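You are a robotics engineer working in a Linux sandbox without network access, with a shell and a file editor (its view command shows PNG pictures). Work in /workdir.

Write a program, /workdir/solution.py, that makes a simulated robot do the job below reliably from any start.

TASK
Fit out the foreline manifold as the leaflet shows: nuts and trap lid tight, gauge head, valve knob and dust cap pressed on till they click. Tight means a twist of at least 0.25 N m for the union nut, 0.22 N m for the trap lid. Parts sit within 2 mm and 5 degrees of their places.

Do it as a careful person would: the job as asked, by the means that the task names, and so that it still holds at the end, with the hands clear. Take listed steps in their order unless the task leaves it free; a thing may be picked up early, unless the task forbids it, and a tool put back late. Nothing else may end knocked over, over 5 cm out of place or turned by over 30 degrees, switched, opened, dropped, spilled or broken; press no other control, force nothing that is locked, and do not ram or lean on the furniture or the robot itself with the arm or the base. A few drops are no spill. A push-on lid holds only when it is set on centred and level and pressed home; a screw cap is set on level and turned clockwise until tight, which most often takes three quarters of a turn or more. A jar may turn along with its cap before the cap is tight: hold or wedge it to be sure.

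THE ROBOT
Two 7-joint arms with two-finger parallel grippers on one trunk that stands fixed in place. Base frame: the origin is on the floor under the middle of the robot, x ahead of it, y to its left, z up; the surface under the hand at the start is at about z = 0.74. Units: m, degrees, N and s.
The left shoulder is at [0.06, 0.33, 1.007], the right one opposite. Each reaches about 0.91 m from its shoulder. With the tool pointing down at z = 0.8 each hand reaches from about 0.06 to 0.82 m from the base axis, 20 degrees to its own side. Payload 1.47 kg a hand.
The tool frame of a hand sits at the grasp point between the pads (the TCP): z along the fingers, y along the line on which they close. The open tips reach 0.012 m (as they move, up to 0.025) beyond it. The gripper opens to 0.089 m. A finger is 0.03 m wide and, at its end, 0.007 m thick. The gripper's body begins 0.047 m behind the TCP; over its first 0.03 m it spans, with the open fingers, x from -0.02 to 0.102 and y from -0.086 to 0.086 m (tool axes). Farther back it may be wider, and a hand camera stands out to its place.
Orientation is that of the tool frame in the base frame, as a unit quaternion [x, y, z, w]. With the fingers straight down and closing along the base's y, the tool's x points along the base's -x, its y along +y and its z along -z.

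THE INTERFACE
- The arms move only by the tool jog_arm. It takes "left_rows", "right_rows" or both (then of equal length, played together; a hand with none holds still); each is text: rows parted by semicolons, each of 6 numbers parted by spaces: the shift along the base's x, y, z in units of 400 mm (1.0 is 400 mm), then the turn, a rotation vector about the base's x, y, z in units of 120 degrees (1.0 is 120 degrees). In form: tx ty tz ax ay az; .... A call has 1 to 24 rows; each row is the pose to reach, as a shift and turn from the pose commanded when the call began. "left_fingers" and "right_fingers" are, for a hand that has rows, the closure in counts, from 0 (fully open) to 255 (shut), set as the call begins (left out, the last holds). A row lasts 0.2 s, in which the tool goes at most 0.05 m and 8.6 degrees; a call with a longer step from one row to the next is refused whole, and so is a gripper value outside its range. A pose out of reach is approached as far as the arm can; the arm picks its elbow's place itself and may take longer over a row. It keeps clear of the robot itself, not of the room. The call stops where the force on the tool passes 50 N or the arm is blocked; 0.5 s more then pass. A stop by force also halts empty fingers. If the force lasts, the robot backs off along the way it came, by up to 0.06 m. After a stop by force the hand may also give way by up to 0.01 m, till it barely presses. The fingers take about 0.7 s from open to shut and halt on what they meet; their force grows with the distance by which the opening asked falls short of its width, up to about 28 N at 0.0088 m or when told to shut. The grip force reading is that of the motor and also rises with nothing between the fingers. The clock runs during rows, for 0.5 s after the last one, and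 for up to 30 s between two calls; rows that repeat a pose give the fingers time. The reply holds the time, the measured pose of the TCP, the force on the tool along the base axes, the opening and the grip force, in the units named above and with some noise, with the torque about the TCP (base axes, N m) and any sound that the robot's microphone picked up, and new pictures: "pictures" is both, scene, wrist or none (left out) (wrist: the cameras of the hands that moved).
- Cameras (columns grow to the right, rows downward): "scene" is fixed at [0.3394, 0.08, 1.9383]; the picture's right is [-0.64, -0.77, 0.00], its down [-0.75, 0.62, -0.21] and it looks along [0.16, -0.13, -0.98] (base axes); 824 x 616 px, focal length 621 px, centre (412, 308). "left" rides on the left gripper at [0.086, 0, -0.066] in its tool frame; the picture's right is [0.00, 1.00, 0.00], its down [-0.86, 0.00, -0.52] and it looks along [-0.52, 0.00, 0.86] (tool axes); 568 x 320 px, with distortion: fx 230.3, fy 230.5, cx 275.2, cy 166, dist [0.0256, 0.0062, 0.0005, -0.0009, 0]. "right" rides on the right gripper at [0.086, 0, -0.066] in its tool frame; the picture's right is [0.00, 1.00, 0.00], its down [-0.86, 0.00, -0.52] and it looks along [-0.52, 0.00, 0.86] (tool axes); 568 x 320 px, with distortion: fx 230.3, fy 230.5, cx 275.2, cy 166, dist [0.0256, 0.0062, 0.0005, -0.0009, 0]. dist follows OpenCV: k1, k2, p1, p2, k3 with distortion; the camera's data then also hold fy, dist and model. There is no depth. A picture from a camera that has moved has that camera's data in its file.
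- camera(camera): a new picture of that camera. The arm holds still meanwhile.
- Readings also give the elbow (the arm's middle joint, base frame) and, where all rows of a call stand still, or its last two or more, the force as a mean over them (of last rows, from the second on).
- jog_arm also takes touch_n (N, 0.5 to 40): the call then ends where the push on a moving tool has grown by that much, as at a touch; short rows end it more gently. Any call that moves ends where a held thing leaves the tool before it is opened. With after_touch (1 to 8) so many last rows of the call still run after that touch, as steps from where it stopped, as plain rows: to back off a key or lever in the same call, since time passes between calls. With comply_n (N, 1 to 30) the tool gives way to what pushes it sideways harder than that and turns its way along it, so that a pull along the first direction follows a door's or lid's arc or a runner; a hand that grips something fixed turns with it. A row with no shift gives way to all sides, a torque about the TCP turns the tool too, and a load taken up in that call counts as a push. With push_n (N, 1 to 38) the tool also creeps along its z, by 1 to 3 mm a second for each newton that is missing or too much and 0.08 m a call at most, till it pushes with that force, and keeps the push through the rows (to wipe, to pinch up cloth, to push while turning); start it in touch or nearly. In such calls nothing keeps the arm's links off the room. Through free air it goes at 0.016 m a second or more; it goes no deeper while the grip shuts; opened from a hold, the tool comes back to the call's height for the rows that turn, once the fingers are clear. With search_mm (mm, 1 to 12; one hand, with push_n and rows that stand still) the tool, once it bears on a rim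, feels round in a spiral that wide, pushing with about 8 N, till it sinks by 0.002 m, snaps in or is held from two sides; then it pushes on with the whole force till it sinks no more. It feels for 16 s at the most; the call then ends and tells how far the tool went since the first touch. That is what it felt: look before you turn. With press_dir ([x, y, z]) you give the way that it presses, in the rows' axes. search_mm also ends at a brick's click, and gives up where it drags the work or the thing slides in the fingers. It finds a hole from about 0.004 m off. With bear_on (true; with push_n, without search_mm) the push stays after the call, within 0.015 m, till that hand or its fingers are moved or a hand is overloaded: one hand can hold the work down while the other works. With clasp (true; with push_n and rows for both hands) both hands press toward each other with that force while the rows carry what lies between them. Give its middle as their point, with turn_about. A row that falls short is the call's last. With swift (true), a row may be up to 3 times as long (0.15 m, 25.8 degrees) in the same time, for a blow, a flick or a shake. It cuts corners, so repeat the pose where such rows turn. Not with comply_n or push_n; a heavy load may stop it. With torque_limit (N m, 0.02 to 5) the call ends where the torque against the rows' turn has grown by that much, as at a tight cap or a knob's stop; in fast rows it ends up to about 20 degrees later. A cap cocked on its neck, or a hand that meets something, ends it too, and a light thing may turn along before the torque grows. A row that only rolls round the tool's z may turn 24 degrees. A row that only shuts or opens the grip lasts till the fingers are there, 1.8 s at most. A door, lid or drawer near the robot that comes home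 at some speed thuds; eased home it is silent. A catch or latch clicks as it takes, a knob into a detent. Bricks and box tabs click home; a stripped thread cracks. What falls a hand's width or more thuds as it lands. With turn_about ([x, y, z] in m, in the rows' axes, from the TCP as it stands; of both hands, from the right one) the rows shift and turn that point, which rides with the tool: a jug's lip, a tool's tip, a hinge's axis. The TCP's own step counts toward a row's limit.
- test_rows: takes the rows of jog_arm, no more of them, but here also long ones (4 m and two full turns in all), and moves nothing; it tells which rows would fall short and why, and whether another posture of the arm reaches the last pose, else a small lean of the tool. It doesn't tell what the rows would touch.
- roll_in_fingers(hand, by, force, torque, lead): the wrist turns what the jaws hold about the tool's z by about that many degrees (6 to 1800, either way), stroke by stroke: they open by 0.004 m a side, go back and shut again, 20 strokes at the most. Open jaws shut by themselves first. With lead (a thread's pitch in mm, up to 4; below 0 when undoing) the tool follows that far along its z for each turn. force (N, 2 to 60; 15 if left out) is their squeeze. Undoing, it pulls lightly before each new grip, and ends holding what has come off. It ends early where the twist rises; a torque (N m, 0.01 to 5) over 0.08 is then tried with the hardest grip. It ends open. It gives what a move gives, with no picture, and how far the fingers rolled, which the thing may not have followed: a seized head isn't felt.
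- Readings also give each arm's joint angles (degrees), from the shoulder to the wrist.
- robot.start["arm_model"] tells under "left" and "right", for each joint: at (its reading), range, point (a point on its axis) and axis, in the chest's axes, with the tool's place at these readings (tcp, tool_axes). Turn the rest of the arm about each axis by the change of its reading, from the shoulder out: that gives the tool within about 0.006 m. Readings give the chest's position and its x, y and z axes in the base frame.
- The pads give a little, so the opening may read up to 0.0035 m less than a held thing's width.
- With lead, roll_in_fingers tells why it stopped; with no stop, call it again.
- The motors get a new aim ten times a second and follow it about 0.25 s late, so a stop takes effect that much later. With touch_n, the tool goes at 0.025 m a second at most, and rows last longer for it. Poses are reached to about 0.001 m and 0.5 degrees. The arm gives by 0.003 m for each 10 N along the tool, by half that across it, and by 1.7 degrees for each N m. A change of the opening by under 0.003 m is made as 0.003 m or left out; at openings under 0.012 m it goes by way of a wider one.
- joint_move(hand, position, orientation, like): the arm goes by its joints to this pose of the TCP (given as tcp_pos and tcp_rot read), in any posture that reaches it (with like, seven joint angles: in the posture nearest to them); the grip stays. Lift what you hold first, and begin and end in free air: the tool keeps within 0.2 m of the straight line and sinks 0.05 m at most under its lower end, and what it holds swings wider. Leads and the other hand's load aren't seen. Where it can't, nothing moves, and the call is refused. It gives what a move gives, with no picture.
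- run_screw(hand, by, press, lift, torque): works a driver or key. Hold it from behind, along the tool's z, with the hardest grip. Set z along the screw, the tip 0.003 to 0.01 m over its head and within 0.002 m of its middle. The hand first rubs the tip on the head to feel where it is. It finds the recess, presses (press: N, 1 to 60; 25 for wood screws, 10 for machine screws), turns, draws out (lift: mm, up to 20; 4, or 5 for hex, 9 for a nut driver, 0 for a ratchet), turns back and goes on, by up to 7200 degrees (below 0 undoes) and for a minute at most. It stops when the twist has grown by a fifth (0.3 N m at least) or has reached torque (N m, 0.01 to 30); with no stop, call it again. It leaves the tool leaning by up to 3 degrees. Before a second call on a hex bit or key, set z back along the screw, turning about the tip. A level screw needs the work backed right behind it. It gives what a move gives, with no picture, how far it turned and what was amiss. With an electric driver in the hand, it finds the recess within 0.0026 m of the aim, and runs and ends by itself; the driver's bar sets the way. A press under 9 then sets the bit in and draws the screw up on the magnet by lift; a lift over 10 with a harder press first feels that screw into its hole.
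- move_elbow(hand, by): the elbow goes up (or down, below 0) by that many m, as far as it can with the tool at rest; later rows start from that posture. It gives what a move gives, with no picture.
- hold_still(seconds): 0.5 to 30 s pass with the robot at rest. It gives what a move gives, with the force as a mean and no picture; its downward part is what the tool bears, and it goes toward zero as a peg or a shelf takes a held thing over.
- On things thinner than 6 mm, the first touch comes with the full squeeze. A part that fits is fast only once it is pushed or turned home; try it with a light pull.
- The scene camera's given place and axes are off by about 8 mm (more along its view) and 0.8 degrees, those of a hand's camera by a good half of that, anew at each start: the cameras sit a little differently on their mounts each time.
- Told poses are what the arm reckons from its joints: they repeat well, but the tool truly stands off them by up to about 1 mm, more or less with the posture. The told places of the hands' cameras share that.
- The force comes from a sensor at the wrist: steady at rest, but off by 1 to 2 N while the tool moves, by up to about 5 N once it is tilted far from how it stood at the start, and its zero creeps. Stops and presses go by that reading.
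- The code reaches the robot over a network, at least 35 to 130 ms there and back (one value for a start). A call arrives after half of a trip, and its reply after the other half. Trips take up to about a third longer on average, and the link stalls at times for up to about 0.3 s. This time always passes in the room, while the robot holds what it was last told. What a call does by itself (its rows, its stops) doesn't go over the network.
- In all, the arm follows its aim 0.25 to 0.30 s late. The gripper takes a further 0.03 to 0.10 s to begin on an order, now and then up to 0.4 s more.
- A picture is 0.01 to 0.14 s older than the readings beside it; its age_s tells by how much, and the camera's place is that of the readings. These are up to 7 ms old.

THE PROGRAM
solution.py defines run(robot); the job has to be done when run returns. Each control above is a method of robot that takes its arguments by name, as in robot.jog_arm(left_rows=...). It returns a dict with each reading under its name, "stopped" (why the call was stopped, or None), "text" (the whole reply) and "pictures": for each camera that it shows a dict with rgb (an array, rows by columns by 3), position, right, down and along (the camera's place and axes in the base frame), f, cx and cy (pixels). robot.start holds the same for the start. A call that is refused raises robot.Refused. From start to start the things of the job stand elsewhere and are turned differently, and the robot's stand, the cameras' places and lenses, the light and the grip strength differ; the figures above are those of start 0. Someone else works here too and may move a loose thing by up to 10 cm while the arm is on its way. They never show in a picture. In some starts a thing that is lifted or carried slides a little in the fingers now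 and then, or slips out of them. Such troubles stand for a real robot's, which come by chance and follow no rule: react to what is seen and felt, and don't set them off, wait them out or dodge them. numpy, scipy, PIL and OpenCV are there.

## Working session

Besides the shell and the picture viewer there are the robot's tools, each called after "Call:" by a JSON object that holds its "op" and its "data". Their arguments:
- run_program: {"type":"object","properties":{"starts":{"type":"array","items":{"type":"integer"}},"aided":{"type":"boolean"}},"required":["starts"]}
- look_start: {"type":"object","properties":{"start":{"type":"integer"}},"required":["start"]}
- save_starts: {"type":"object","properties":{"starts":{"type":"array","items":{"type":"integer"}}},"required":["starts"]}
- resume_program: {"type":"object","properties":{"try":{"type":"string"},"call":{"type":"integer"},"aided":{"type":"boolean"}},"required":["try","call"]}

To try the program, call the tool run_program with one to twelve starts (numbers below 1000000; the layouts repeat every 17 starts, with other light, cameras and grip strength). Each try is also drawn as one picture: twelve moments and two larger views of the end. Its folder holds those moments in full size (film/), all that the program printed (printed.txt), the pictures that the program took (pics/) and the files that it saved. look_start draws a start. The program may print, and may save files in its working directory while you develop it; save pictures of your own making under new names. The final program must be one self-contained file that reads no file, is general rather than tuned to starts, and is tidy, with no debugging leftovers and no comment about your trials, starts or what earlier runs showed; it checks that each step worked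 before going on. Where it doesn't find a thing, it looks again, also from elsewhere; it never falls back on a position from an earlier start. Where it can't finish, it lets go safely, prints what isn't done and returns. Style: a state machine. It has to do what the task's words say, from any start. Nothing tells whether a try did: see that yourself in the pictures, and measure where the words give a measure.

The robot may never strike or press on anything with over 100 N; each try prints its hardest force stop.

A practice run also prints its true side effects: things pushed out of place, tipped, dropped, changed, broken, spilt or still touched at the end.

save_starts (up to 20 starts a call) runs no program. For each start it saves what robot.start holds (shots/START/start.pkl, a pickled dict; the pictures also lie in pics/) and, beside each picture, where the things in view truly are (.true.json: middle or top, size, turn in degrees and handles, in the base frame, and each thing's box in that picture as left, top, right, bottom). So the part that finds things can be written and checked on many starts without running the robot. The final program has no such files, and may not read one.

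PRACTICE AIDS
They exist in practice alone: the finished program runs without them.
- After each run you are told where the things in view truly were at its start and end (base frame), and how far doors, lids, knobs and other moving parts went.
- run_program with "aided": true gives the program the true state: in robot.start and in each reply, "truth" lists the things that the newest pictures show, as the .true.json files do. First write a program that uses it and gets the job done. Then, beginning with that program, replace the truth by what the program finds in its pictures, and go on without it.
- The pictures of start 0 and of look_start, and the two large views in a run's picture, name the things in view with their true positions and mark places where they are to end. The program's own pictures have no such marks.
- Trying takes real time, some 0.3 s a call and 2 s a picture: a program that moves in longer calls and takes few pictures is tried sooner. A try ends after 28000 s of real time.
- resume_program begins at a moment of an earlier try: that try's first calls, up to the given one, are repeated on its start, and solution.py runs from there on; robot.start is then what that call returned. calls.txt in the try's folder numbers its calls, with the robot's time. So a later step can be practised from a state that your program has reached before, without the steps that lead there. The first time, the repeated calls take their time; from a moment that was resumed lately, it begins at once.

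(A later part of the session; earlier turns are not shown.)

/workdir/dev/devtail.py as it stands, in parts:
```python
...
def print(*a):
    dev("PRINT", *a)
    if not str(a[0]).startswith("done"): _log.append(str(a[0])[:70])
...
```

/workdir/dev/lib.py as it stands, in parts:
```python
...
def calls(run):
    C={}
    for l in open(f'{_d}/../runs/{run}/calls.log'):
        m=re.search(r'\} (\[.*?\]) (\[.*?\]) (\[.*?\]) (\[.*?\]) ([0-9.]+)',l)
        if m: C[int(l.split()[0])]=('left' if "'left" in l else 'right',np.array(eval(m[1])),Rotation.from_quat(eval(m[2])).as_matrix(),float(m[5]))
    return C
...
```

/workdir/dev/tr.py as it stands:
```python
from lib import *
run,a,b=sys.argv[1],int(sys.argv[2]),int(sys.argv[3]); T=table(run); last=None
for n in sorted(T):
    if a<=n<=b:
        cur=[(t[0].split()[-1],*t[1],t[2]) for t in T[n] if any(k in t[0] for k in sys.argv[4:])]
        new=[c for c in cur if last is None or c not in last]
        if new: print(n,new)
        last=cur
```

```bash
cd /workdir/dev; cat lg.py; python lg.py 019_start27 0 100 '' 220 | head -50
```

```text
import sys,re
run,a,b=sys.argv[1],int(sys.argv[2]),int(sys.argv[3]); pat=sys.argv[4] if len(sys.argv)>4 else None; w=int(sys.argv[5]) if len(sys.argv)>5 else 170
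for l in open(f'/workdir/runs/{run}/log.txt'):
    m=re.match(r' *(\d+) +[\d.]+ (.*)',l)
    if not m: print(l.rstrip()[:200]); continue
    if a<=int(m[1])<=b and (re.match(pat,m[2]) if pat else not re.match('STATE|SEEN|PUSH|TURN|NUDGE|PRINT done|HIDDEN|LEVEL',m[2])): print(m[1],m[2][:w])
3 MANIFOLD Manifold(origin=array([ 0.6725, -0.0725,  0.74  ]), angle=0.0) 1.1844790220260621 Leaflet(origin=array([ 0.8275, -0.0045,  0.74  ]), angle=0.0)
9 CAL1 right 11 0.10725066227581692 [-0.0034 -0.0015 -0.002  -0.0025  0.0001  0.0005] Manifold(origin=array([ 0.675 , -0.0802,  0.7399]), angle=-0.1577044516962377)
10 TEXT ['right hand out of reach, approached as far as the arm can: row 5 (row 5: joint 1 at its end (1 is at the shoulder); short by 0.032 m and 5.0 degrees)']
10 PRINT setback: the right hand did not get there: out of reach
12 TEXT ['right hand out of reach, approached as far as the arm can: row 1']
12 ELBOW -0.133 [ 0.277  -0.3369  1.21  ] [ 169.7  -38.6 -142.    69.5  -22.7   79.2  121.7] -0.058
17 TEXT ['right hand out of reach, approached as far as the arm can: row 1']
17 ELBOW -0.117 [ 0.273  -0.3239  1.215 ] [ 174.7  -36.6 -150.4   69.4  -17.5   78.3 -101. ] -0.045
18 CAL1 right 11 0.1204337446380066 [-0.0031 -0.0016 -0.0018 -0.0021 -0.0012 -0.0002] Manifold(origin=array([ 0.675, -0.08 ,  0.74 ]), angle=-0.20085939018784485)
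19 TEXT ['right hand out of reach, approached as far as the arm can: row 6 (row 6: joint 1 at its end (1 is at the shoulder); short by 0.037 m and 1.0 degrees)']
19 PRINT setback: the right hand did not get there: out of reach
21 TEXT ['right hand out of reach, approached as far as the arm can: row 1']
21 ELBOW -0.141 [ 0.2761 -0.335   1.2119] [ 170.8  -37.9 -145.2   72.8  -21.1   75.5  -98.6] -0.056
26 CAL1 right 11 0.11833477470564446 [-0.0036 -0.0011 -0.002  -0.0006  0.0001  0.0007] Manifold(origin=array([ 0.6749, -0.08  ,  0.7399]), angle=-0.2355517660439111)
27 TEXT ['right hand out of reach, approached as far as the arm can: row 6 (row 6: joint 1 at its end (1 is at the shoulder); short by 0.035 m and 6.0 degrees)']
27 PRINT setback: the right hand did not get there: out of reach
29 TEXT ['right hand out of reach, approached as far as the arm can: row 1']
29 ELBOW -0.147 [ 0.28   -0.3411  1.207 ] [ 168.9  -39.3 -142.9   75.   -23.6   73.3  122.6] -0.063
34 TEXT ['right hand out of reach, approached as far as the arm can: row 1']
34 ELBOW -0.131 [ 0.2751 -0.3229  1.2128] [ 175.5  -36.9 -153.6   75.1  -16.1   71.8 -101.5] -0.044
35 CAL1 right 11 0.1464316438581008 [-0.0035 -0.0014 -0.002  -0.0017 -0.0001  0.0007] Manifold(origin=array([ 0.6752, -0.0799,  0.7399]), angle=-0.21473519752801293)
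36 TEXT ['right hand out of reach, approached as far as the arm can: row 5 (row 5: joint 1 at its end (1 is at the shoulder); short by 0.031 m and 1.0 degrees)']
36 PRINT setback: the right hand did not get there: out of reach
38 TEXT ['right hand out of reach, approached as far as the arm can: row 1']
38 ELBOW -0.132 [ 0.276  -0.3279  1.212 ] [ 173.1  -37.6 -147.4   68.9  -19.5   79.  -100.1] -0.05
43 CAL1 right 11 0.1290215968364805 [-0.0028 -0.0006 -0.0019  0.0009 -0.0018 -0.0006] Manifold(origin=array([ 0.6749, -0.08  ,  0.7399]), angle=-0.1503128730575729)
44 TEXT ['right hand out of reach, approached as far as the arm can: row 6 (row 6: joint 1 at its end (1 is at the shoulder); short by 0.037 m and 6.0 degrees)']
44 PRINT setback: the right hand did not get there: out of reach
46 TEXT ['right hand out of reach, approached as far as the arm can: row 1']
46 ELBOW -0.138 [ 0.2792 -0.3389  1.209 ] [ 169.1  -39.  -142.1   72.3  -23.6   76.4  122.4] -0.061
51 TEXT ['right hand out of reach, approached as far as the arm can: row 1']
51 ELBOW -0.127 [ 0.278  -0.3391  1.2091] [ 169.1  -38.8 -142.4   72.6  -23.2   75.9  -97.9] -0.06
52 CAL1 right 11 0.0996530712620114 [-0.0034 -0.0016 -0.002  -0.0023 -0.0004  0.0004] Manifold(origin=array([ 0.6751, -0.08  ,  0.74  ]), angle=-0.20359978425403802)
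53 TEXT ['right hand out of reach, approached as far as the arm can: row 6 (row 6: joint 1 at its end (1 is at the shoulder); short by 0.035 m and 1.0 degrees)']
53 PRINT setback: the right hand did not get there: out of reach
55 TEXT ['right hand out of reach, approached as far as the arm can: row 1']
55 ELBOW -0.147 [ 0.2771 -0.3328  1.211 ] [ 171.6  -37.9 -147.4   75.1  -20.3   72.4  -99.1] -0.054
60 CAL1 right 11 0.06440902243107871 [-0.0033 -0.0012 -0.002  -0.0011 -0.0011  0.0001] Manifold(origin=array([ 0.675 , -0.0798,  0.7399]), angle=-0.18561849858006316)
61 TEXT ['right hand out of reach, approached as far as the arm can: row 5 (row 5: joint 1 at its end (1 is at the shoulder); short by 0.032 m and 5.0 degrees)']
61 PRINT setback: the right hand did not get there: out of reach
62 TEXT ['right hand out of reach, approached as far as the arm can: row 1 (row 1: joint 1 at its end (1 is at the shoulder); short by 0.017 m and 0.0 degrees)']
64 ELBOW -0.274 [-0.0409 -0.215   1.263 ] [-49.9 -41.   -3.1 133.7  -2.5  87.2  93.1] -0.016
64 PRINT not done: drying cartridge on the trap port
64 PRINT not done: large ring on the trap port
64 PRINT not done: small ring on the gauge port
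64 PRINT not done: small ring on the vent port
64 PRINT not done: small ring on the spare port
64 PRINT not done: small ring on the pump port
64 PRINT not done: gauge tube on the gauge port
64 PRINT not done: valve housing on the vent port
```

```bash
cd /workdir/dev; for s in 20 21 22 23 24 26 28 31; do echo == $s; grep -h "setback" ../runs/019_start$s/log.txt | cut -c1-170 | head -14; done
```

```text
== 20
 191  304.7 PRINT setback: the small ring left the fingers
 207  345.5 PRINT setback: the small ring left the fingers
 217  359.6 PRINT setback: the fingers shut to 11 mm on the small ring
 305  521.3 PRINT setback: the small ring is not on its port
 368  670.1 PRINT setback: the small ring is not to be seen
 400  770.7 PRINT setback: the small ring is not to be seen
 430  874.4 PRINT setback: the small ring is not to be seen
 461  974.5 PRINT setback: the small ring is not to be seen
 496 1087.7 PRINT setback: the small ring is not to be seen
== 21
 129  207.6 PRINT setback: the small ring left the fingers
 160  268.5 PRINT setback: the fingers shut to 0 mm on the small ring
 343  610.1 PRINT setback: the hose nozzle on the pump port does not go on
 403  689.6 PRINT setback: the hose nozzle on the pump port does not go on
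 665 1219.0 PRINT setback: the union nut left the fingers
 732 1363.0 PRINT setback: the union nut left the fingers
 812 1518.8 PRINT setback: the valve knob left the fingers
 814 1522.3 PRINT setback: the valve knob is not where it was seen
 892 1718.4 PRINT setback: the valve knob on the vent port does not go on
 899 1730.0 PRINT setback: the bench is not free there
 960 1951.1 PRINT setback: the valve knob on the vent port is not under the fingers
 966 1959.1 PRINT setback: the valve knob is not on its port
 969 1965.2 PRINT setback: the valve knob is not where it was seen
1024 2217.3 PRINT setback: the valve knob on the vent port does not go on
== 22
 338  564.0 PRINT setback: the union nut left the fingers
 369  642.5 PRINT setback: the union nut is not to be seen
 398  723.8 PRINT setback: the union nut is not to be seen
 428  809.6 PRINT setback: the union nut is not to be seen
 456  892.6 PRINT setback: the union nut is not to be seen
 485  970.8 PRINT setback: the union nut is not to be seen
== 23
 347  594.8 PRINT setback: the union nut left the fingers
 529  945.5 PRINT setback: the right hand was stopped: stopped in row 5 (right hand): the held thing left the tool; the commanded pose is now the measured one
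 530  946.8 PRINT setback: the union nut left the fingers
== 24
 133  202.1 PRINT setback: a finger met something over the large ring
 343  576.7 PRINT setback: the hose nozzle on the pump port does not go on
== 26
 274  466.0 PRINT setback: the union nut left the fingers
 504  907.4 PRINT setback: the union nut left the fingers
== 28
 352  592.4 PRINT setback: a finger met something over the hose nozzle
 473  814.2 PRINT setback: the union nut on the vent port does not go on
 781 1396.7 PRINT setback: the valve knob on the vent port is not under the fingers
 787 1403.8 PRINT setback: the valve knob is not on its port
 830 1472.2 PRINT setback: the valve knob is not where it was seen
 842 1511.3 PRINT setback: the valve knob is not where it was seen
 853 1551.6 PRINT setback: the valve knob is not where it was seen
 864 1592.9 PRINT setback: the valve knob is not where it was seen
 875 1631.4 PRINT setback: the valve knob is not where it was seen
 886 1671.1 PRINT setback: the valve knob is not where it was seen
 897 1711.1 PRINT setback: the valve knob is not where it was seen
 901 1722.1 PRINT setback: the valve knob is not where it was seen
 913 1759.5 PRINT setback: the valve knob is not where it was seen
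 924 1799.4 PRINT setback: the valve knob is not where it was seen
== 31
 517  906.3 PRINT setback: the union nut on the pump port does not go on
```

```bash
cd /workdir/dev; head -14 ../runs/019_start27/calls.log | cut -c1-330; tail -4 ../runs/019_start27/calls.log | cut -c1-330; python - <<'E'
import pickle
s=pickle.load(open('/workdir/shots/27/start.pkl','rb'))
for k in ('right','left'):
    m=s['arm_model'][k]
    print(k,{a:m[a] for a in m})
    print(s[k+'_joint angles'],s[k+'_tcp_pos'],s[k+'_elbow'])
E
```

```text
1 5.0 jog_arm {'right_rows': 22} [0.2148, -0.5515, 1.0769] [0.954, 0.301, 0.001, 0.0] [0.2, 0.3, -0.2] [-0.05, 0.03, 0.0] 0.0887 [15.7, -62.0, -37.2, 130.5, -33.1, 103.2, -47.5] [-0.162, -0.4249, 1.1819] 
2 10.0 jog_arm {'left_rows': 22} [0.2146, 0.5516, 1.0771] [0.953, -0.302, 0.001, 0.001] [0.2, -0.3, -0.1] [0.04, 0.02, 0.0] 0.0887 [-7.8, -49.6, -28.8, 132.2, -21.3, 93.4, -63.8] [-0.135, 0.3289, 1.232] 
3 10.0 camera {'camera': 'scene'} 
4 15.3 jog_arm {'right_rows': 18, 'right_fingers': 11} [0.6722, -0.1723, 0.929] [0.468, 0.884, -0.003, 0.0] [0.1, -0.5, 0.0] [0.08, 0.01, 0.0] 0.0848 [159.9, -47.1, -123.9, 73.5, -38.6, 78.8, -89.9] [0.2951, -0.3701, 1.1849] 
5 16.1 jog_arm {'pictures': 'wrist', 'right_rows': 1} [0.6722, -0.1724, 0.929] [0.468, 0.884, -0.003, 0.0] [0.1, -0.4, 0.0] [0.06, 0.01, 0.0] 0.0848 [159.9, -47.2, -123.9, 73.5, -38.6, 78.8, -89.9] [0.2951, -0.3701, 1.1849] 
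6 20.1 jog_arm {'right_rows': 17, 'right_fingers': 11} [0.6727, -0.1719, 0.9312] [0.992, 0.126, 0.001, 0.001] [0.1, -0.2, -0.2] [0.03, 0.01, 0.0] 0.0848 [164.4, -42.6, -133.4, 74.3, -30.7, 75.5, 16.2] [0.2868, -0.354, 1.1981] 
7 20.9 jog_arm {'pictures': 'wrist', 'right_rows': 1} [0.6727, -0.172, 0.9313] [0.992, 0.126, 0.001, 0.001] [0.0, -0.2, -0.2] [0.02, 0.0, 0.0] 0.0848 [164.4, -42.6, -133.4, 74.3, -30.7, 75.5, 16.2] [0.2868, -0.354, 1.1981] 
8 25.0 jog_arm {'right_rows': 17, 'right_fingers': 11} [0.6725, -0.173, 0.9291] [-0.672, 0.741, -0.001, -0.001] [0.2, -0.3, -0.2] [0.04, 0.03, 0.0] 0.0848 [163.9, -43.0, -132.7, 74.3, -31.3, 75.7, 126.5] [0.2881, -0.355, 1.1971] 
9 25.8 jog_arm {'pictures': 'wrist', 'right_rows': 1} [0.6725, -0.173, 0.9291] [-0.672, 0.74, 0.0, -0.001] [0.1, -0.3, -0.2] [0.04, 0.02, 0.0] 0.0848 [163.9, -43.0, -132.7, 74.3, -31.3, 75.7, 126.4] [0.2881, -0.355, 1.1971] 
10 27.8 jog_arm {'right_rows': 6, 'right_fingers': 54} [0.6747, -0.0296, 0.8628] [0.833, -0.553, 0.0, 0.0] [0.0, -0.3, 0.1] [0.04, 0.0, 0.0] 0.07 [175.3, -78.8, -91.0, 54.6, -80.2, 95.6, 117.6] [0.3511, -0.3008, 1.063] ['right hand out of reach, approached as far as the arm can: row 5 (row 5: joint 1 at its end (1 is at the shou
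11 29.6 jog_arm {'right_rows': 6, 'right_fingers': 11} [0.6746, -0.1804, 0.97] [-0.668, 0.744, 0.001, 0.001] [0.1, -0.5, -0.4] [0.08, 0.02, 0.0] 0.0848 [154.2, -69.7, -83.7, 65.6, -73.4, 103.5, 139.2] [0.3282, -0.402, 1.114] 
12 31.4 move_elbow {'hand': 'right', 'by': 0.2} [0.6745, -0.1795, 0.9698] [-0.668, 0.744, 0.002, 0.001] [-0.2, -0.5, -0.1] [0.08, -0.02, 0.0] 0.0848 [169.7, -38.6, -142.0, 69.5, -22.7, 79.2, 121.7] [0.277, -0.3369, 1.21] ['right hand out of reach, approached as far as the arm can: row 1']
13 32.2 jog_arm {'pictures': 'wrist', 'right_rows': 1} [0.6745, -0.1796, 0.9696] [-0.668, 0.744, 0.001, 0.001] [0.1, -0.4, -0.4] [0.06, 0.02, 0.0] 0.0848 [169.6, -38.6, -141.9, 69.5, -22.9, 79.2, 121.8] [0.277, -0.3369, 1.21] 
14 36.4 jog_arm {'right_rows': 17, 'right_fingers': 11} [0.6747, -0.1803, 0.9701] [0.993, 0.117, 0.002, -0.002] [0.3, -0.4, -0.2] [0.07, 0.04, 0.0] 0.0848 [158.0, -48.6, -116.9, 68.2, -42.1, 85.8, 20.6] [0.2959, -0.3752, 1.1829] 
61 130.4 jog_arm {'right_rows': 6, 'right_fingers': 54} [0.6748, -0.0288, 0.8619] [0.834, -0.552, -0.002, -0.002] [0.0, -0.5, -0.7] [0.09, 0.02, 0.0] 0.07 [175.3, -78.8, -91.3, 54.7, -79.9, 95.2, 117.3] [0.3509, -0.301, 1.0628] ['right hand out of reach, approached as far as the arm can: row 5 (row 5: joint 1 at its end (1 is at
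62 131.3 jog_arm {'right_rows': 2} [0.6746, -0.0298, 0.8693] [0.834, -0.551, -0.002, -0.002] [-0.2, -0.5, -0.5] [0.09, -0.02, 0.0] 0.07 [175.3, -78.1, -91.1, 54.5, -79.5, 95.8, 117.1] [0.35, -0.301, 1.0659] ['right hand out of reach, approached as far as the arm can: row 1 (row 1: joint 1 at its end (1 is at the shoulder); short
63 136.0 jog_arm {'right_rows': 20} [0.2148, -0.5512, 1.0769] [-0.298, 0.954, -0.003, -0.003] [0.3, -0.5, -0.6] [0.08, 0.05, 0.0] 0.07 [48.2, -84.4, -35.6, 126.5, -46.5, 126.7, 157.7] [-0.109, -0.5651, 1.078] 
64 138.3 move_elbow {'hand': 'right', 'by': 0.2} [0.2153, -0.5511, 1.077] [-0.299, 0.954, -0.003, -0.003] [0.2, -0.3, -0.5] [0.06, 0.05, -0.01] 0.07 [-49.9, -41.0, -3.1, 133.7, -2.5, 87.2, 93.1] [-0.0409, -0.215, 1.263] 
right {'at': [87.87, -47.1, -50.13, 114.23, -34.62, 98.58, -137.22], 'range': [[-175.0, 175.0], [-116.0, 118.0], [-175.0, 175.0], [-3.0, 181.0], [-175.0, 175.0], [-95.0, 178.0], [-175.0, 175.0]], 'point': [[0.06, -0.33, 0.0], [0.06, -0.33, 0.0], [0.052, -0.5445, 0.1995], [0.0931, -0.5231, 0.2241], [0.3646, -0.3317, 0.3381], [0.3646, -0.3317, 0.3381], [0.4203, -0.28, 0.2411]], 'axis': [[0.0, 0.0, 1.0], [-0.9993, 0.0371, 0.0], [-0.0272, -0.732, 0.6808], [-0.6211, 0.546, 0.5622], [0.7254, 0.6721, 0.1488], [-0.6797, 0.7335, 0.0005], [-0.0006, 0.0001, -1.0]], 'slides': [False, False, False, False, False, False, False], 'tcp': [0.4202, -0.28, 0.0913], 'tool_axes': [[-1.0, -0.0006, 0.0006], [-0.0006, 1.0, 0.0001], [-0.0006, 0.0001, -1.0]]}
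[87.9, -47.1, -50.1, 114.2, -34.6, 98.6, -137.2] [0.42, -0.2802, 1.0984] [0.0931, -0.523, 1.231]
left {'at': [53.32, -21.31, -15.98, 116.06, -5.79, 84.53, -140.99], 'range': [[-175.0, 175.0], [-116.0, 118.0], [-175.0, 175.0], [-3.0, 181.0], [-175.0, 175.0], [-95.0, 178.0], [-175.0, 175.0]], 'point': [[0.06, 0.33, 0.0], [0.06, 0.33, 0.0], [-0.0036, 0.4154, 0.273], [0.0361, 0.3863, 0.2913], [0.3119, 0.1735, 0.3354], [0.3119, 0.1735, 0.3354], [0.371, 0.1258, 0.2384]], 'axis': [[0.0, 0.0, -1.0], [0.802, 0.5973, 0.0], [0.2171, -0.2915, -0.9316], [0.6178, 0.7799, -0.1], [-0.7743, 0.6256, 0.0955], [0.6285, 0.7778, 0.0003], [-0.0001, -0.0003, 1.0]], 'slides': [False, False, False, False, False, False, False], 'tcp': [0.371, 0.1258, 0.0886], 'tool_axes': [[-1.0, -0.0013, -0.0001], [-0.0013, 1.0, 0.0003], [0.0001, 0.0003, -1.0]]}
[53.3, -21.3, -16.0, 116.1, -5.8, 84.5, -141.0] [0.3711, 0.1257, 1.0955] [0.0359, 0.386, 1.2979]
```

```bash
cd /workdir/dev; python - <<'E'
import pickle
for n in range(0,34):
    s=pickle.load(open(f'/workdir/shots/{n}/start.pkl','rb'))
    print(n,s['right_joint angles'],s['right_tcp_pos'],'|',s['left_joint angles'],s['left_tcp_pos'],s['chest position'])
E
```

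```text
0 [79.1, -35.3, -47.2, 125.6, -25.4, 80.8, -138.1] [0.4105, -0.215, 1.0358] | [-37.8, -15.3, 3.6, 116.5, 1.0, 78.7, 145.5] [0.3932, 0.5521, 1.0661] [-0.0001, 0.0, 1.0068]
1 [8.3, 7.6, 23.6, 96.5, -3.1, 76.5, -147.5] [0.5051, -0.0711, 1.0401] | [73.1, -25.9, -54.3, 123.7, -21.7, 73.3, -151.8] [0.4594, 0.2629, 1.0077] [-0.0001, 0.0001, 1.0069]
2 [30.4, -4.8, 0.0, 108.1, 0.0, 76.8, -149.5] [0.4524, -0.0997, 1.0532] | [-36.0, -15.9, -17.4, 122.2, -5.0, 73.1, 128.6] [0.2853, 0.661, 1.0298] [0.0001, 0.0001, 1.0071]
3 [45.5, -14.7, -7.2, 116.4, -1.8, 78.2, -141.1] [0.3822, -0.0857, 1.0629] | [82.9, -43.6, -45.3, 120.7, -29.4, 92.7, -134.6] [0.3947, 0.2412, 1.0814] [-0.0001, 0.0, 1.0072]
4 [81.3, -30.6, -47.4, 119.9, -22.3, 82.5, -138.7] [0.4195, -0.1951, 1.057] | [61.2, -24.3, -22.7, 120.0, -9.2, 82.8, -138.5] [0.3678, 0.1342, 1.0798] [-0.0, 0.0, 1.0071]
5 [82.0, -29.3, -47.8, 118.5, -21.5, 82.7, -138.9] [0.4222, -0.1901, 1.0612] | [38.7, -16.8, -14.0, 114.8, -4.1, 81.5, -154.1] [0.4257, 0.1815, 1.0815] [-0.0001, 0.0001, 1.0071]
6 [78.4, -35.1, -47.4, 127.3, -25.5, 79.2, -138.2] [0.4094, -0.2152, 1.0256] | [39.9, -13.2, -13.6, 118.7, -3.1, 74.3, -152.5] [0.4344, 0.1572, 1.0381] [-0.0, 0.0001, 1.007]
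7 [79.7, -32.1, -48.6, 126.4, -24.1, 77.3, -138.5] [0.4159, -0.203, 1.0207] | [38.8, -16.0, -14.8, 126.0, -4.3, 69.6, -153.9] [0.4267, 0.1794, 1.0089] [0.0002, 0.0, 1.007]
8 [43.5, -13.2, -4.9, 109.5, -1.1, 83.6, -140.9] [0.3837, -0.0787, 1.0963] | [80.0, -50.1, -43.6, 125.6, -31.9, 94.6, -134.2] [0.3772, 0.2671, 1.0693] [0.0, 0.0001, 1.007]
9 [86.3, -21.6, -51.6, 115.3, -17.2, 79.0, -139.8] [0.4373, -0.1528, 1.0524] | [63.5, -37.4, -34.1, 118.4, -20.0, 93.7, -146.2] [0.3802, 0.2632, 1.1143] [-0.0001, 0.0001, 1.007]
10 [66.8, -27.2, -53.7, 119.8, -22.2, 77.9, -159.0] [0.4654, -0.3184, 1.0347] | [28.6, -3.5, 2.5, 111.2, 0.2, 72.3, -148.9] [0.4537, 0.0915, 1.0254] [-0.0, 0.0001, 1.007]
11 [22.4, -1.7, 4.1, 107.4, 0.1, 74.3, -153.5] [0.4805, -0.1197, 1.0365] | [82.5, -51.8, -41.6, 120.7, -32.3, 100.6, -133.1] [0.3721, 0.274, 1.1017] [0.0001, 0.0001, 1.0069]
12 [41.6, -7.4, -12.1, 112.4, -1.6, 74.9, -149.9] [0.4475, -0.1178, 1.0424] | [81.1, -47.2, -45.7, 126.6, -31.9, 90.5, -134.0] [0.3878, 0.2521, 1.0547] [-0.0001, 0.0001, 1.007]
13 [75.9, -40.6, -41.1, 119.0, -25.4, 93.5, -139.3] [0.3895, -0.2499, 1.0992] | [50.1, -16.0, -11.7, 112.3, -3.3, 83.5, -140.7] [0.3799, 0.0956, 1.0936] [0.0002, 0.0, 1.007]
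14 [-65.4, -27.5, 29.4, 120.4, 13.1, 84.0, 139.8] [0.3798, -0.4937, 1.081] | [25.3, 9.9, 16.5, 90.0, -2.9, 80.5, -137.9] [0.4629, -0.0092, 1.0596] [-0.0, 0.0001, 1.0071]
15 [46.7, -15.1, -8.5, 110.3, -2.2, 84.6, -141.3] [0.3805, -0.0914, 1.1016] | [45.6, -31.7, -23.5, 118.9, -12.1, 90.6, -154.9] [0.3809, 0.263, 1.114] [0.0002, -0.0001, 1.007]
16 [78.3, -35.8, -46.3, 125.1, -25.3, 82.3, -138.2] [0.4075, -0.2191, 1.0421] | [61.4, -26.9, -23.1, 119.7, -10.2, 85.5, -138.7] [0.3616, 0.1487, 1.0919] [-0.0002, 0.0, 1.007]
17 [-59.4, -25.0, 47.2, 115.9, 18.1, 81.9, 162.1] [0.4601, -0.3376, 1.0667] | [48.2, -10.7, -19.5, 114.3, -3.6, 75.8, -150.2] [0.4419, 0.1378, 1.0483] [-0.0, -0.0, 1.0071]
18 [83.4, -16.6, -51.3, 120.3, -13.6, 70.8, -142.1] [0.4408, -0.141, 1.0083] | [75.1, -29.7, -55.0, 123.2, -24.8, 76.2, -149.8] [0.4549, 0.2704, 1.016] [0.0001, -0.0001, 1.007]
19 [45.7, -15.6, -7.9, 117.6, -2.2, 77.9, -141.3] [0.3807, -0.0916, 1.0602] | [63.7, -32.2, -53.8, 124.8, -26.2, 77.0, -159.1] [0.45, 0.3458, 1.0157] [0.0002, -0.0, 1.007]
20 [30.5, -5.0, -0.4, 115.2, -0.1, 69.7, -150.0] [0.4509, -0.1039, 1.0112] | [83.2, -43.3, -45.4, 120.5, -29.3, 92.6, -134.7] [0.3953, 0.2391, 1.0819] [-0.0, 0.0, 1.0069]
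21 [80.1, -32.1, -46.2, 119.6, -22.7, 84.4, -138.9] [0.4153, -0.2042, 1.0654] | [39.0, -14.1, -14.0, 124.2, -3.7, 69.6, -153.2] [0.4318, 0.1675, 1.0099] [-0.0001, -0.0, 1.0071]
22 [76.5, -39.2, -42.0, 119.3, -25.0, 91.6, -139.2] [0.3949, -0.2418, 1.0923] | [38.4, -18.1, -14.3, 116.0, -4.4, 81.6, -154.6] [0.4219, 0.1892, 1.0811] [0.0, -0.0, 1.0069]
23 [77.4, -37.6, -41.9, 116.3, -24.1, 93.2, -139.5] [0.3975, -0.2373, 1.1062] | [38.1, -14.2, -1.0, 108.6, -0.3, 85.6, -142.8] [0.3815, 0.0878, 1.1082] [0.0001, 0.0, 1.007]
24 [75.8, -40.4, -41.6, 120.2, -25.6, 92.2, -139.2] [0.3906, -0.2476, 1.0907] | [39.6, -14.1, -14.0, 121.0, -3.5, 72.7, -152.9] [0.4328, 0.1639, 1.0292] [-0.0001, -0.0001, 1.0068]
25 [58.8, -23.6, -20.6, 117.0, -8.2, 85.4, -139.5] [0.3675, -0.1352, 1.0967] | [34.7, -27.4, -15.4, 119.9, -7.1, 86.8, -158.7] [0.3905, 0.2481, 1.1006] [-0.0, 0.0001, 1.0068]
26 [58.0, -22.8, -19.8, 114.6, -7.5, 86.9, -139.9] [0.3685, -0.1328, 1.1081] | [33.9, -28.9, -15.4, 119.4, -7.4, 88.6, -159.5] [0.3843, 0.2578, 1.1096] [0.0, -0.0, 1.0071]
27 [87.9, -47.1, -50.1, 114.2, -34.6, 98.6, -137.2] [0.42, -0.2802, 1.0984] | [53.3, -21.3, -16.0, 116.1, -5.8, 84.5, -141.0] [0.3711, 0.1257, 1.0955] [0.0001, 0.0, 1.0066]
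28 [43.9, -14.2, -5.6, 113.3, -1.4, 80.8, -141.3] [0.3825, -0.0834, 1.0785] | [83.9, -30.7, -69.8, 107.5, -28.6, 84.7, -160.3] [0.5056, 0.3587, 1.0584] [-0.0001, 0.0001, 1.0069]
29 [55.1, -10.4, -25.7, 115.3, -4.6, 74.2, -148.9] [0.4431, -0.1333, 1.0378] | [38.8, -17.9, -15.2, 124.0, -4.8, 73.4, -154.3] [0.423, 0.188, 1.0307] [-0.0002, -0.0001, 1.0069]
30 [74.6, -41.0, -43.0, 126.0, -26.7, 86.8, -138.9] [0.3921, -0.246, 1.0567] | [42.2, -14.2, -4.3, 109.9, -1.0, 84.2, -141.9] [0.382, 0.0858, 1.1] [-0.0, -0.0001, 1.007]
31 [-57.7, -19.8, 21.1, 119.8, 7.1, 78.9, 141.0] [0.3845, -0.5368, 1.0616] | [44.4, 3.4, 4.1, 99.4, 0.0, 77.2, -131.6] [0.3896, -0.042, 1.0496] [-0.0001, 0.0001, 1.0071]
32 [85.4, -22.8, -50.1, 113.5, -17.5, 82.0, -139.9] [0.4341, -0.1592, 1.069] | [73.4, -20.5, -51.5, 117.7, -16.3, 75.9, -152.2] [0.4664, 0.2307, 1.0353] [-0.0001, -0.0001, 1.0069]
33 [77.9, -37.1, -46.6, 127.2, -26.4, 81.2, -137.9] [0.4053, -0.2236, 1.0319] | [61.2, -24.6, -22.8, 120.5, -9.3, 82.5, -138.5] [0.3675, 0.1355, 1.0781] [0.0001, -0.0002, 1.0069]
```

```bash
cd /workdir/dev; grep -n "def calls" -A12 lib.py; python - <<'E'
import re,numpy as np,glob
for s in (18,20,21,22,23,24,26,27,28,30,31,32):
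    out={'left':[],'right':[]}
    for l in open(f'/workdir/runs/019_start{s}/calls.log'):
        m=re.findall(r'\[([-\d., ]+)\]',l)
        m=[[float(x) for x in a.split(',')] for a in m if a.strip()]
        j=[a for a in m if len(a)==7]
        if j:
            side='left' if 'left' in l.split('}')[0] else 'right'
            out[side].append((int(l.split()[0]),*j[0]))
    print(s,end=' ')
    for side,v in out.items():
        v=np.array(v)
        print(side,'J1',v[:,1].min(),v[:,1].max(),'|J3| 50/90/100',np.percentile(abs(v[:,3]),[50,90,100]).round(),end='  ')
    print(sum('ELBOW' in l for l in open(f'/workdir/runs/019_start{s}/log.txt')))
E
```

```text
68:def calls(run):
69-    C={}
70-    for l in open(f'{_d}/../runs/{run}/calls.log'):
71-        m=re.search(r'\} (\[.*?\]) (\[.*?\]) (\[.*?\]) (\[.*?\]) ([0-9.]+)',l)
72-        if m: C[int(l.split()[0])]=('left' if "'left" in l else 'right',np.array(eval(m[1])),Rotation.from_quat(eval(m[2])).as_matrix(),float(m[5]))
73-    return C
74-def armview(run,n,job,C,P=None):
75-    h,p,A,w=C[n]; arm=[a for a in job.arms if a.side==h][0]; f=(P or runpics(run))[n]
76-    q=json.load(open(f[:-4]+'.json')); q['rgb']=np.array(Image.open(f).convert('RGB'))
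77-    q['position']=p+A@CAMERA
78-    return View(q,arm.correction,finger_blocks(p,A,w,1.2*MM))
18 left J1 -59.9 78.2 |J3| 50/90/100 [21. 36. 65.]  right J1 -49.7 79.2 |J3| 50/90/100 [18. 34. 75.]  4
20 left J1 -46.6 67.4 |J3| 50/90/100 [11. 24. 70.]  right J1 -175.2 43.9 |J3| 50/90/100 [118. 146. 172.]  14
21 left J1 -56.9 55.7 |J3| 50/90/100 [11. 44. 61.]  right J1 -47.9 58.6 |J3| 50/90/100 [11. 19. 72.]  5
22 left J1 -67.2 67.4 |J3| 50/90/100 [ 8. 35. 77.]  right J1 -132.8 62.7 |J3| 50/90/100 [ 14.  40. 128.]  4
23 left J1 -49.9 52.3 |J3| 50/90/100 [ 2. 13. 29.]  right J1 -48.1 59.9 |J3| 50/90/100 [18. 40. 70.]  5
24 left J1 -175.0 50.4 |J3| 50/90/100 [ 22. 142. 164.]  right J1 -144.4 50.6 |J3| 50/90/100 [ 21.  61. 156.]  10
26 left J1 -170.9 56.6 |J3| 50/90/100 [ 32. 136. 166.]  right J1 -39.8 69.4 |J3| 50/90/100 [19. 37. 55.]  7
27 left J1 -7.8 -7.8 |J3| 50/90/100 [29. 29. 29.]  right J1 -49.9 175.7 |J3| 50/90/100 [133. 147. 154.]  10
28 left J1 -171.4 64.8 |J3| 50/90/100 [ 19. 132. 151.]  right J1 -175.1 55.0 |J3| 50/90/100 [ 23. 145. 152.]  12
30 left J1 -38.7 51.1 |J3| 50/90/100 [ 5. 22. 34.]  right J1 -51.9 50.0 |J3| 50/90/100 [17. 38. 73.]  3
31 left J1 -14.4 -14.4 |J3| 50/90/100 [25. 25. 25.]  right J1 -55.4 29.7 |J3| 50/90/100 [11. 33. 64.]  2
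32 left J1 -54.1 48.5 |J3| 50/90/100 [23. 30. 43.]  right J1 -58.5 56.0 |J3| 50/90/100 [19. 43. 77.]  5
```

```bash
cd /workdir/dev; python lg.py 019_start20 175 372 '' 200 | cut -c1-220 | head -70; python tr.py 019_start20 170 500 small | head -30
```

```text
177 TOP small ring True depth -2.7
178 CHOSE small ring on the spare port right [0.5508 0.1414 0.74  ] lean 0 yaw 154 tilt 0 clr 12.9 cost 5.7  None
183 AGAIN [-0.1  0.6  0. ] 13.2
190 HELD small ring w 0.0346 [ 0.9  0.  27.1]
191 PRINT setback: the small ring left the fingers
196 CHOSE small ring on the spare port right [0.547  0.1349 0.74  ] lean 0 yaw 154 tilt 0 clr 13.2 cost 5.5  None
200 AGAIN [0.8 1.9 0. ] 13.4
205 HELD small ring w 0.0339 [-0.4 -0.  26.8]
207 PRINT setback: the small ring left the fingers
212 TOP small ring True depth -1.4
217 PRINT setback: the fingers shut to 11 mm on the small ring
222 TOP small ring True depth -2.3
223 CHOSE large ring on the trap port right [ 0.7052 -0.0091  0.74  ] lean 0 yaw 6 tilt 5 clr 10.9 cost 7.7 relay None
226 AGAIN [2.1 1.6 0. ] 9.0
231 HELD large ring w 0.0474 [ 0.4  0.  24.5]
234 TEXT ['right hand out of reach, approached as far as the arm can: row 1']
234 ELBOW 0.158 [ 0.195  -0.167   1.2159] [-127.7  -35.3  172.2   89.7   -0.3   53.6   71.6] 0.014
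238 DOWN True [0.5044 0.104  0.74  ] 0
240 CHOSE large ring on the trap port left [0.5044 0.104  0.74  ] lean 0 yaw 63 tilt 0 clr 22.3 cost 3.8  None
243 TEXT ['right hand out of reach, approached as far as the arm can: row 1']
243 ELBOW -0.258 [-0.1571 -0.396   1.1998] [-170.8   57.7  144.4  130.9  -29.7  100.    98.7] -0.216
246 AGAIN [-0.2 -0.8  0. ] 21.6
251 HELD large ring w 0.0474 [-0.1  0.  25.8]
257 SEAT large ring [0. 0.] depth -3.1 [ 0.22 -0.06]
261 CHECK large ring [ 0.08  0.19 -0.52] lean 2.2 q 0.55
261 CHOSE small ring on the pump port left [0.4233 0.3735 0.74  ] lean 0 yaw 17 tilt 0 clr 19.6 cost 4.4 relay None
264 AGAIN [-0.2  2.5  0. ] 19.7
269 HELD small ring w 0.0352 [ 0.3 -0.  26.6]
274 DOWN True [0.5046 0.1041 0.7395] 1
276 CHOSE small ring on the pump port right [0.5046 0.1041 0.74  ] lean 0 yaw -66 tilt 0 clr 17.8 cost 4.2  None
279 TEXT ['left hand out of reach, approached as far as the arm can: row 1']
279 ELBOW 0.132 [-0.079   0.2501  1.258 ] [-34.2 -42.4 -13.6 133.4  -9.   88.3  90.4] 0.068
283 AGAIN [1.4 0.6 0. ] 16.8
285 TEXT ['right hand out of reach, approached as far as the arm can: row 1']
285 ELBOW 0.131 [ 0.1772 -0.132   1.195 ] [-114.5  -41.6  152.    86.3   21.5   57.5   97.4] 0.06
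289 HELD small ring w 0.0352 [-0.1  0.  26.4]
295 SEAT small ring [0. 0.] depth -3.5 [ 0.09 -0.41]
299 CHECK small ring [ 0.03 -1.93 -0.57] lean 4.4 q 0.57
304 TOP small ring False depth -4.8
305 PRINT setback: the small ring is not on its port
308 TEXT ['right hand out of reach, approached as far as the arm can: row 1']
308 ELBOW -0.258 [-0.154  -0.3778  1.2079] [-175.    55.6  146.   131.5  -27.8   98.1  119.6] -0.203
313 TOP large ring True depth -2.6
320 TOP small ring True depth -3.0
325 TOP small ring True depth -2.6
333 TOP small ring True depth -2.3
341 TEXT ['right hand out of reach, approached as far as the arm can: row 1']
341 ELBOW 0.147 [ 0.208  -0.2339  1.2471] [-136.8  -27.6  143.4   91.9   17.6   66.5  118.8] 0.058
344 TEXT ['right hand out of reach, approached as far as the arm can: row 1']
344 ELBOW -0.254 [-0.154  -0.3779  1.2079] [-175.2   55.6  146.1  131.6  -27.8   97.9  124.9] -0.203
349 TEXT ['right hand out of reach, approached as far as the arm can: row 1']
349 ELBOW -0.117 [ 0.0912 -0.389   1.2971] [-104.5   14.9  121.1  131.1  -15.    57.8   81.9] -0.065
368 PRINT setback: the small ring is not to be seen
370 TEXT ['left hand out of reach, approached as far as the arm can: row 1']
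370 ELBOW 0.138 [-0.0859  0.257   1.2559] [-31.4 -43.  -15.1 133.5 -10.5  88.5 -54.1] 0.077
170 [('ring', 0.551, 0.142, 0.745, 0), ('ring', 0.424, 0.376, 0.745, 0), ('ring', 0.625, 0.05, 0.792, 0), ('ring', 0.625, -0.031, 0.792, 0)]
177 [('ring', 0.625, -0.03, 0.792, 0)]
190 [('ring', 0.551, 0.14, 0.746, 0)]
191 [('ring', 0.548, 0.136, 0.745, 0)]
205 [('ring', 0.548, 0.137, 0.746, 0)]
206 [('ring', 0.548, 0.137, 0.822, 0)]
207 [('ring', 0.616, -0.104, 0.796, 0)]
208 [('ring', 0.616, -0.104, 0.795, 0)]
212 [('ring', 0.616, -0.104, 0.796, 0)]
213 [('ring', 0.616, -0.104, 0.795, 0)]
215 [('ring', 0.614, -0.103, 0.802, 45)]
216 [('ring', 0.627, -0.104, 0.806, 91)]
217 [('ring', 0.619, -0.109, 0.795, 160)]
222 [('ring', 0.62, -0.11, 0.795, 162)]
269 [('ring', 0.424, 0.377, 0.746, 0)]
270 [('ring', 0.423, 0.377, 0.806, 1)]
271 [('ring', 0.505, 0.104, 0.808, 0)]
273 [('ring', 0.504, 0.104, 0.749, 1)]
274 [('ring', 0.506, 0.105, 0.746, 0)]
275 [('ring', 0.506, 0.105, 0.745, 0)]
289 [('ring', 0.507, 0.105, 0.746, 0)]
290 [('ring', 0.507, 0.105, 0.823, 0)]
291 [('ring', 0.626, -0.19, 0.822, 0)]
292 [('ring', 0.626, -0.19, 0.816, 0)]
293 [('ring', 0.626, -0.19, 0.808, 1)]
294 [('ring', 0.625, -0.189, 0.8, 0)]
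295 [('ring', 0.626, -0.19, 0.794, 0)]
296 [('ring', 0.626, -0.19, 0.792, 0)]
333 [('ring', 0.62, -0.11, 0.795, 163)]
```

```bash
cd /workdir/dev; python lg.py 019_start22 325 345 '' 200 | cut -c1-220 | head -20; python tr.py 019_start22 330 345 nut | head; sed -n 333,339p ../runs/019_start22/calls.log | cut -c1-300; echo; echo == 21; python lg.py 019_start21 800 1030 '' 200 | cut -c1-250 | head -70
```

```text
327 CHECK hose nozzle [ 0.22 -0.15  0.07] lean 0.6 q 0.47
327 CHOSE union nut on the gauge port left [0.4204 0.13   0.74  ] lean 0 yaw 51 tilt 0 clr 16.6 cost 4.5  None
332 AGAIN [-1.6 -1.   0. ] 15.2
337 HELD union nut w 0.0519 [ 0.2 -0.1 29.3]
338 TEXT ['heard: thud', 'stopped in row 5 (left hand): the held thing left the tool; the commanded pose is now the measured one']
338 PRINT setback: the union nut left the fingers
339 TEXT ['heard: thud, thud']
330 [('nut', 0.428, 0.21, 0.752, 0), ('nut', 0.419, 0.129, 0.752, 0), ('nut', 0.532, 0.098, 0.752, 0), ('nut', 0.526, 0.296, 0.752, 0)]
338 [('nut', 0.302, 0.144, 0.518, 160)]
333 554.5 jog_arm {'left_rows': 14, 'left_fingers': 60} [0.419, 0.1286, 0.8206] [0.903, 0.43, -0.001, 0.001] [0.1, -0.1, 0.4] [0.02, 0.03, -0.01] 0.0669 [47.3, 3.5, -17.9, 140.1, 1.9, 36.6, 78.7] [0.1179, 0.2909, 1.296] 
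334 557.5 jog_arm {'touch_n': 4, 'left_rows': 12} [0.4186, 0.1296, 0.7633] [0.903, 0.43, -0.001, 0.001] [0.2, -0.2, 0.3] [0.03, 0.04, 0.0] 0.0669 [49.9, 13.0, -19.6, 141.2, 9.8, 26.9, 72.9] [0.1469, 0.254, 1.2811] 
335 559.3 jog_arm {'touch_n': 3, 'left_rows': 8} [0.4187, 0.1293, 0.7596] [0.903, 0.429, -0.001, 0.001] [0.2, -0.2, 0.3] [0.03, 0.04, 0.0] 0.0669 [49.7, 13.7, -19.3, 141.2, 10.3, 26.2, 72.4] [0.1489, 0.252, 1.2799] ["stopped in row 6 (left hand): the force on the tool changed by as much as was asked
336 560.3 jog_arm {'left_rows': 2} [0.4187, 0.1285, 0.7697] [0.902, 0.431, 0.003, 0.001] [0.0, 0.1, 0.1] [-0.01, 0.01, -0.01] 0.0669 [50.6, 11.9, -20.2, 141.4, 8.4, 27.4, 74.5] [0.1429, 0.2581, 1.2839] 
337 562.2 jog_arm {'left_rows': 1, 'left_fingers': 254} [0.4188, 0.1285, 0.7696] [0.902, 0.431, 0.003, 0.001] [0.2, -0.2, 0.2] [0.01, 0.02, -0.01] 0.0519 [50.5, 11.9, -20.2, 141.4, 8.4, 27.4, 74.5] [0.1429, 0.2581, 1.2839] 
338 564.0 jog_arm {'left_rows': 5} [0.4184, 0.1285, 0.8939] [0.903, 0.43, -0.002, -0.002] [0.3, 0.0, 0.3] [0.0, 0.05, 0.0] 0.0 [50.9, -5.7, -21.3, 135.6, -2.7, 50.0, 82.4] [0.0871, 0.3269, 1.303] ['heard: thud', 'stopped in row 5 (left hand): the held thing left the tool; the commanded pose is now t
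339 567.2 jog_arm {'left_rows': 13, 'left_fingers': 11} [0.4185, 0.1293, 0.9294] [0.968, -0.25, 0.001, 0.001] [0.2, -0.1, 0.4] [0.02, 0.04, -0.01] 0.0851 [53.8, -9.6, -23.8, 132.9, -4.6, 55.7, 3.9] [0.076, 0.3439, 1.3039] ['heard: thud, thud']

== 21
802 STEM hose nozzle [-0.44  0.22  5.  ] 0.46
802 CHECK union nut [-0.55  0.21 -0.23] lean 0.8 q 0.59
802 CHOSE valve knob on the vent port right [ 0.5976 -0.4073  0.74  ] lean 0 yaw -8 tilt 0 clr 21.6 cost 3.8  None
805 AGAIN [-0.6 -0.1  0. ] 21.6
810 HELD valve knob w 0.0331 [-0.2  0.  27.6]
812 TEXT ['heard: thud', 'stopped in row 7 (right hand): the held thing left the tool; the commanded pose is now the measured one']
812 PRINT setback: the valve knob left the fingers
812 CHOSE valve knob on the vent port right [ 0.4146 -0.0409  0.74  ] lean 0 yaw -11 tilt 0 clr 9.3 cost 6.8  None
814 PRINT setback: the valve knob is not where it was seen
814 CHOSE dust cap on the pump port right [ 0.5116 -0.3323  0.74  ] lean 0 yaw 80 tilt 0 clr 29.5 cost 3.8  None
818 AGAIN [-0.9 -0.6  0. ] 28.6
823 HELD dust cap w 0.0208 [-0.8  0.  29.4]
830 SEAT dust cap [0. 0.] depth 36.4 [-0.16  0.11]
836 TOP dust cap True depth 37.4
851 TEXT ['heard: snap']
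852 PRESSED dust cap depth 35.8 True
856 CHECK dust cap [ 0.27 -0.18  0.04] lean 0.5 q 0.69
856 CHOSE valve knob on the vent port right [ 0.5999 -0.2938  0.74  ] lean 0 yaw 94 tilt 0 clr 29.1 cost 3.8  None
859 AGAIN [-0.1 -0.7  0. ] 29.3
864 HELD valve knob w 0.0340 [-0.2  0.  27.4]
870 SEAT valve knob [0. 0.] depth 50.7 [ 0.41 -0.87]
871 FELT depth 49.4 [ 1.58 -4.78] [2.9 0.3 9.2] 0.0 ['the right tool went since the first touch: [0.0003, -0.0044, -0.0011]']
875 SEAT valve knob [0.9 0. ] depth 49.5 [ 1.29 -0.63]
876 FELT depth 48.6 [0.29 3.37] [-3.4 -1.   9.9] 0.0 ['the right tool went since the first touch: [-0.0018, 0.0038, -0.0009]']
880 SEAT valve knob [0.  0.9] depth 48.5 [1.09 0.48]
881 FELT depth 48.0 [-0.31  4.73] [-2.8 -1.3  9.2] 0.0 ['the right tool went since the first touch: [-0.0014, 0.004, -0.0006]']
885 SEAT valve knob [-0.9  0. ] depth 47.9 [-0.37  0.63]
886 FELT depth 47.4 [-0.95  5.08] [-3.7 -1.5 10.6] 0.0 ['the right tool went since the first touch: [-0.001, 0.0042, -0.0006]']
890 SEAT valve knob [-0.  -0.9] depth 47.5 [ 1.29 -1.56]
891 FELT depth 46.5 [-0.14  2.36] [-3.  -1.4  9.2] 0.0 ['the right tool went since the first touch: [-0.0018, 0.0039, -0.0009]']
892 PRINT setback: the valve knob on the vent port does not go on
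898 DOWN False [ 0.5406 -0.0302  0.7374] 0
899 PRINT setback: the bench is not free there
903 DOWN True [ 0.5409 -0.1351  0.7373] 0
905 CHOSE valve knob on the vent port right [ 0.5409 -0.1351  0.74  ] lean 0 yaw 92 tilt 0 clr 43.7 cost 3.8  None
907 AGAIN [-1.5 -1.4  0. ] 39.0
912 HELD valve knob w 0.0340 [ 0.2  0.  27.6]
918 SEAT valve knob [0. 0.] depth 50.5 [ 0.56 -1.07]
919 FELT depth 49.6 [-2.17 -1.52] [ 0.2 -3.6 11.2] 0.0 ['the right tool went since the first touch: [-0.0033, -0.001, -0.001]']
923 SEAT valve knob [0.9 0. ] depth 49.6 [ 1.52 -0.64]
924 FELT depth 49.0 [1.28 3.76] [-3.1 -1.7  9.9] 0.0 ['the right tool went since the first touch: [-0.0009, 0.0042, -0.0007]']
928 SEAT valve knob [0.  0.9] depth 48.9 [1.18 0.23]
929 FELT depth 48.2 [-1.81 -0.78] [ 0.4 -2.6  9.5] 0.0 ['the right tool went since the first touch: [-0.0032, -0.0011, -0.0006]']
933 SEAT valve knob [-0.9  0. ] depth 48.5 [ 0.54 -0.48]
934 FELT depth 47.8 [-1.3  -2.28] [ 0.7 -3.3 10.2] 0.0 ['the right tool went since the first touch: [-0.0022, -0.0018, -0.0005]']
938 SEAT valve knob [-0.  -0.9] depth 47.7 [ 0.4  -1.06]
939 FELT depth 47.7 [-0.36  3.28] [-3.3 -2.   9.9] 0.0 ['the right tool went since the first touch: [-0.0011, 0.0044, -0.0003]']
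943 SEAT valve knob [1.7 0. ] depth 47.5 [ 2.98 -0.72]
944 FELT depth 47.2 [ 0.96 -2.16] [ 0.5 -3.   9.8] 0.0 ['the right tool went since the first touch: [-0.0026, -0.0016, -0.0003]']
948 SEAT valve knob [0.9 1.5] depth 47.2 [1.78 1.13]
949 FELT depth 46.6 [0.5  5.46] [-2.6 -2.4  9.7] 0.0 ['the right tool went since the first touch: [-0.0016, 0.0042, -0.0007]']
953 SEAT valve knob [-0.8  1.5] depth 46.5 [0.18 1.6 ]
954 FELT depth 45.6 [-1.94 -0.16] [ 1.4 -2.3  9.7] 0.0 ['the right tool went since the first touch: [-0.0028, -0.0019, -0.0008]']
960 TOP valve knob False depth 38.6
960 PRINT setback: the valve knob on the vent port is not under the fingers
965 TOP valve knob False depth 39.0
966 PRINT setback: the valve knob is not on its port
966 CHOSE valve knob on the vent port right [ 0.4248 -0.1065  0.74  ] lean 90 yaw -2 tilt 0 clr 35.7 cost 4.5 relay None
969 PRINT setback: the valve knob is not where it was seen
969 CHOSE valve knob on the vent port right [ 0.4914 -0.2081  0.74  ] lean 0 yaw -74 tilt 0 clr 17.0 cost 4.4  None
973 AGAIN [-0.   1.3  0. ] 18.0
978 HELD valve knob w 0.0336 [-0.8  0.  27.2]
984 SEAT valve knob [0. 0.] depth 51.4 [ 1.16 -0.52]
985 FELT depth 51.2 [0.12 4.16] [-3.9 -1.1 10.2] 0.0 ['the right tool went since the first touch: [-0.0013, 0.0044, -0.0001]']
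989 SEAT valve knob [0.9 0. ] depth 51.1 [ 1.64 -2.58]
990 FELT depth 51.2 [-0.06 -2.01] [-1.  -2.6 10.1] 0.0 ['the right tool went since the first touch: [-0.0032, 0.0002, 0.0]']
992 SEAT valve knob [0.  0.9] depth 51.4 [0.2  1.86]
993 FELT depth 51.0 [0.08 7.28] [-3.5  0.4  9.4] 0.0 ['the right tool went since the first touch: [-0.0003, 0.0046, -0.0002]']
997 SEAT valve knob [-0.9  0. ] depth 51.1 [-0.16 -1.7 ]
998 FELT depth 51.2 [-1.2   2.47] [-3.8 -0.4 10.2] 0.0 ['the right tool went since the first touch: [-0.0014, 0.0042, -0.0001]']
```

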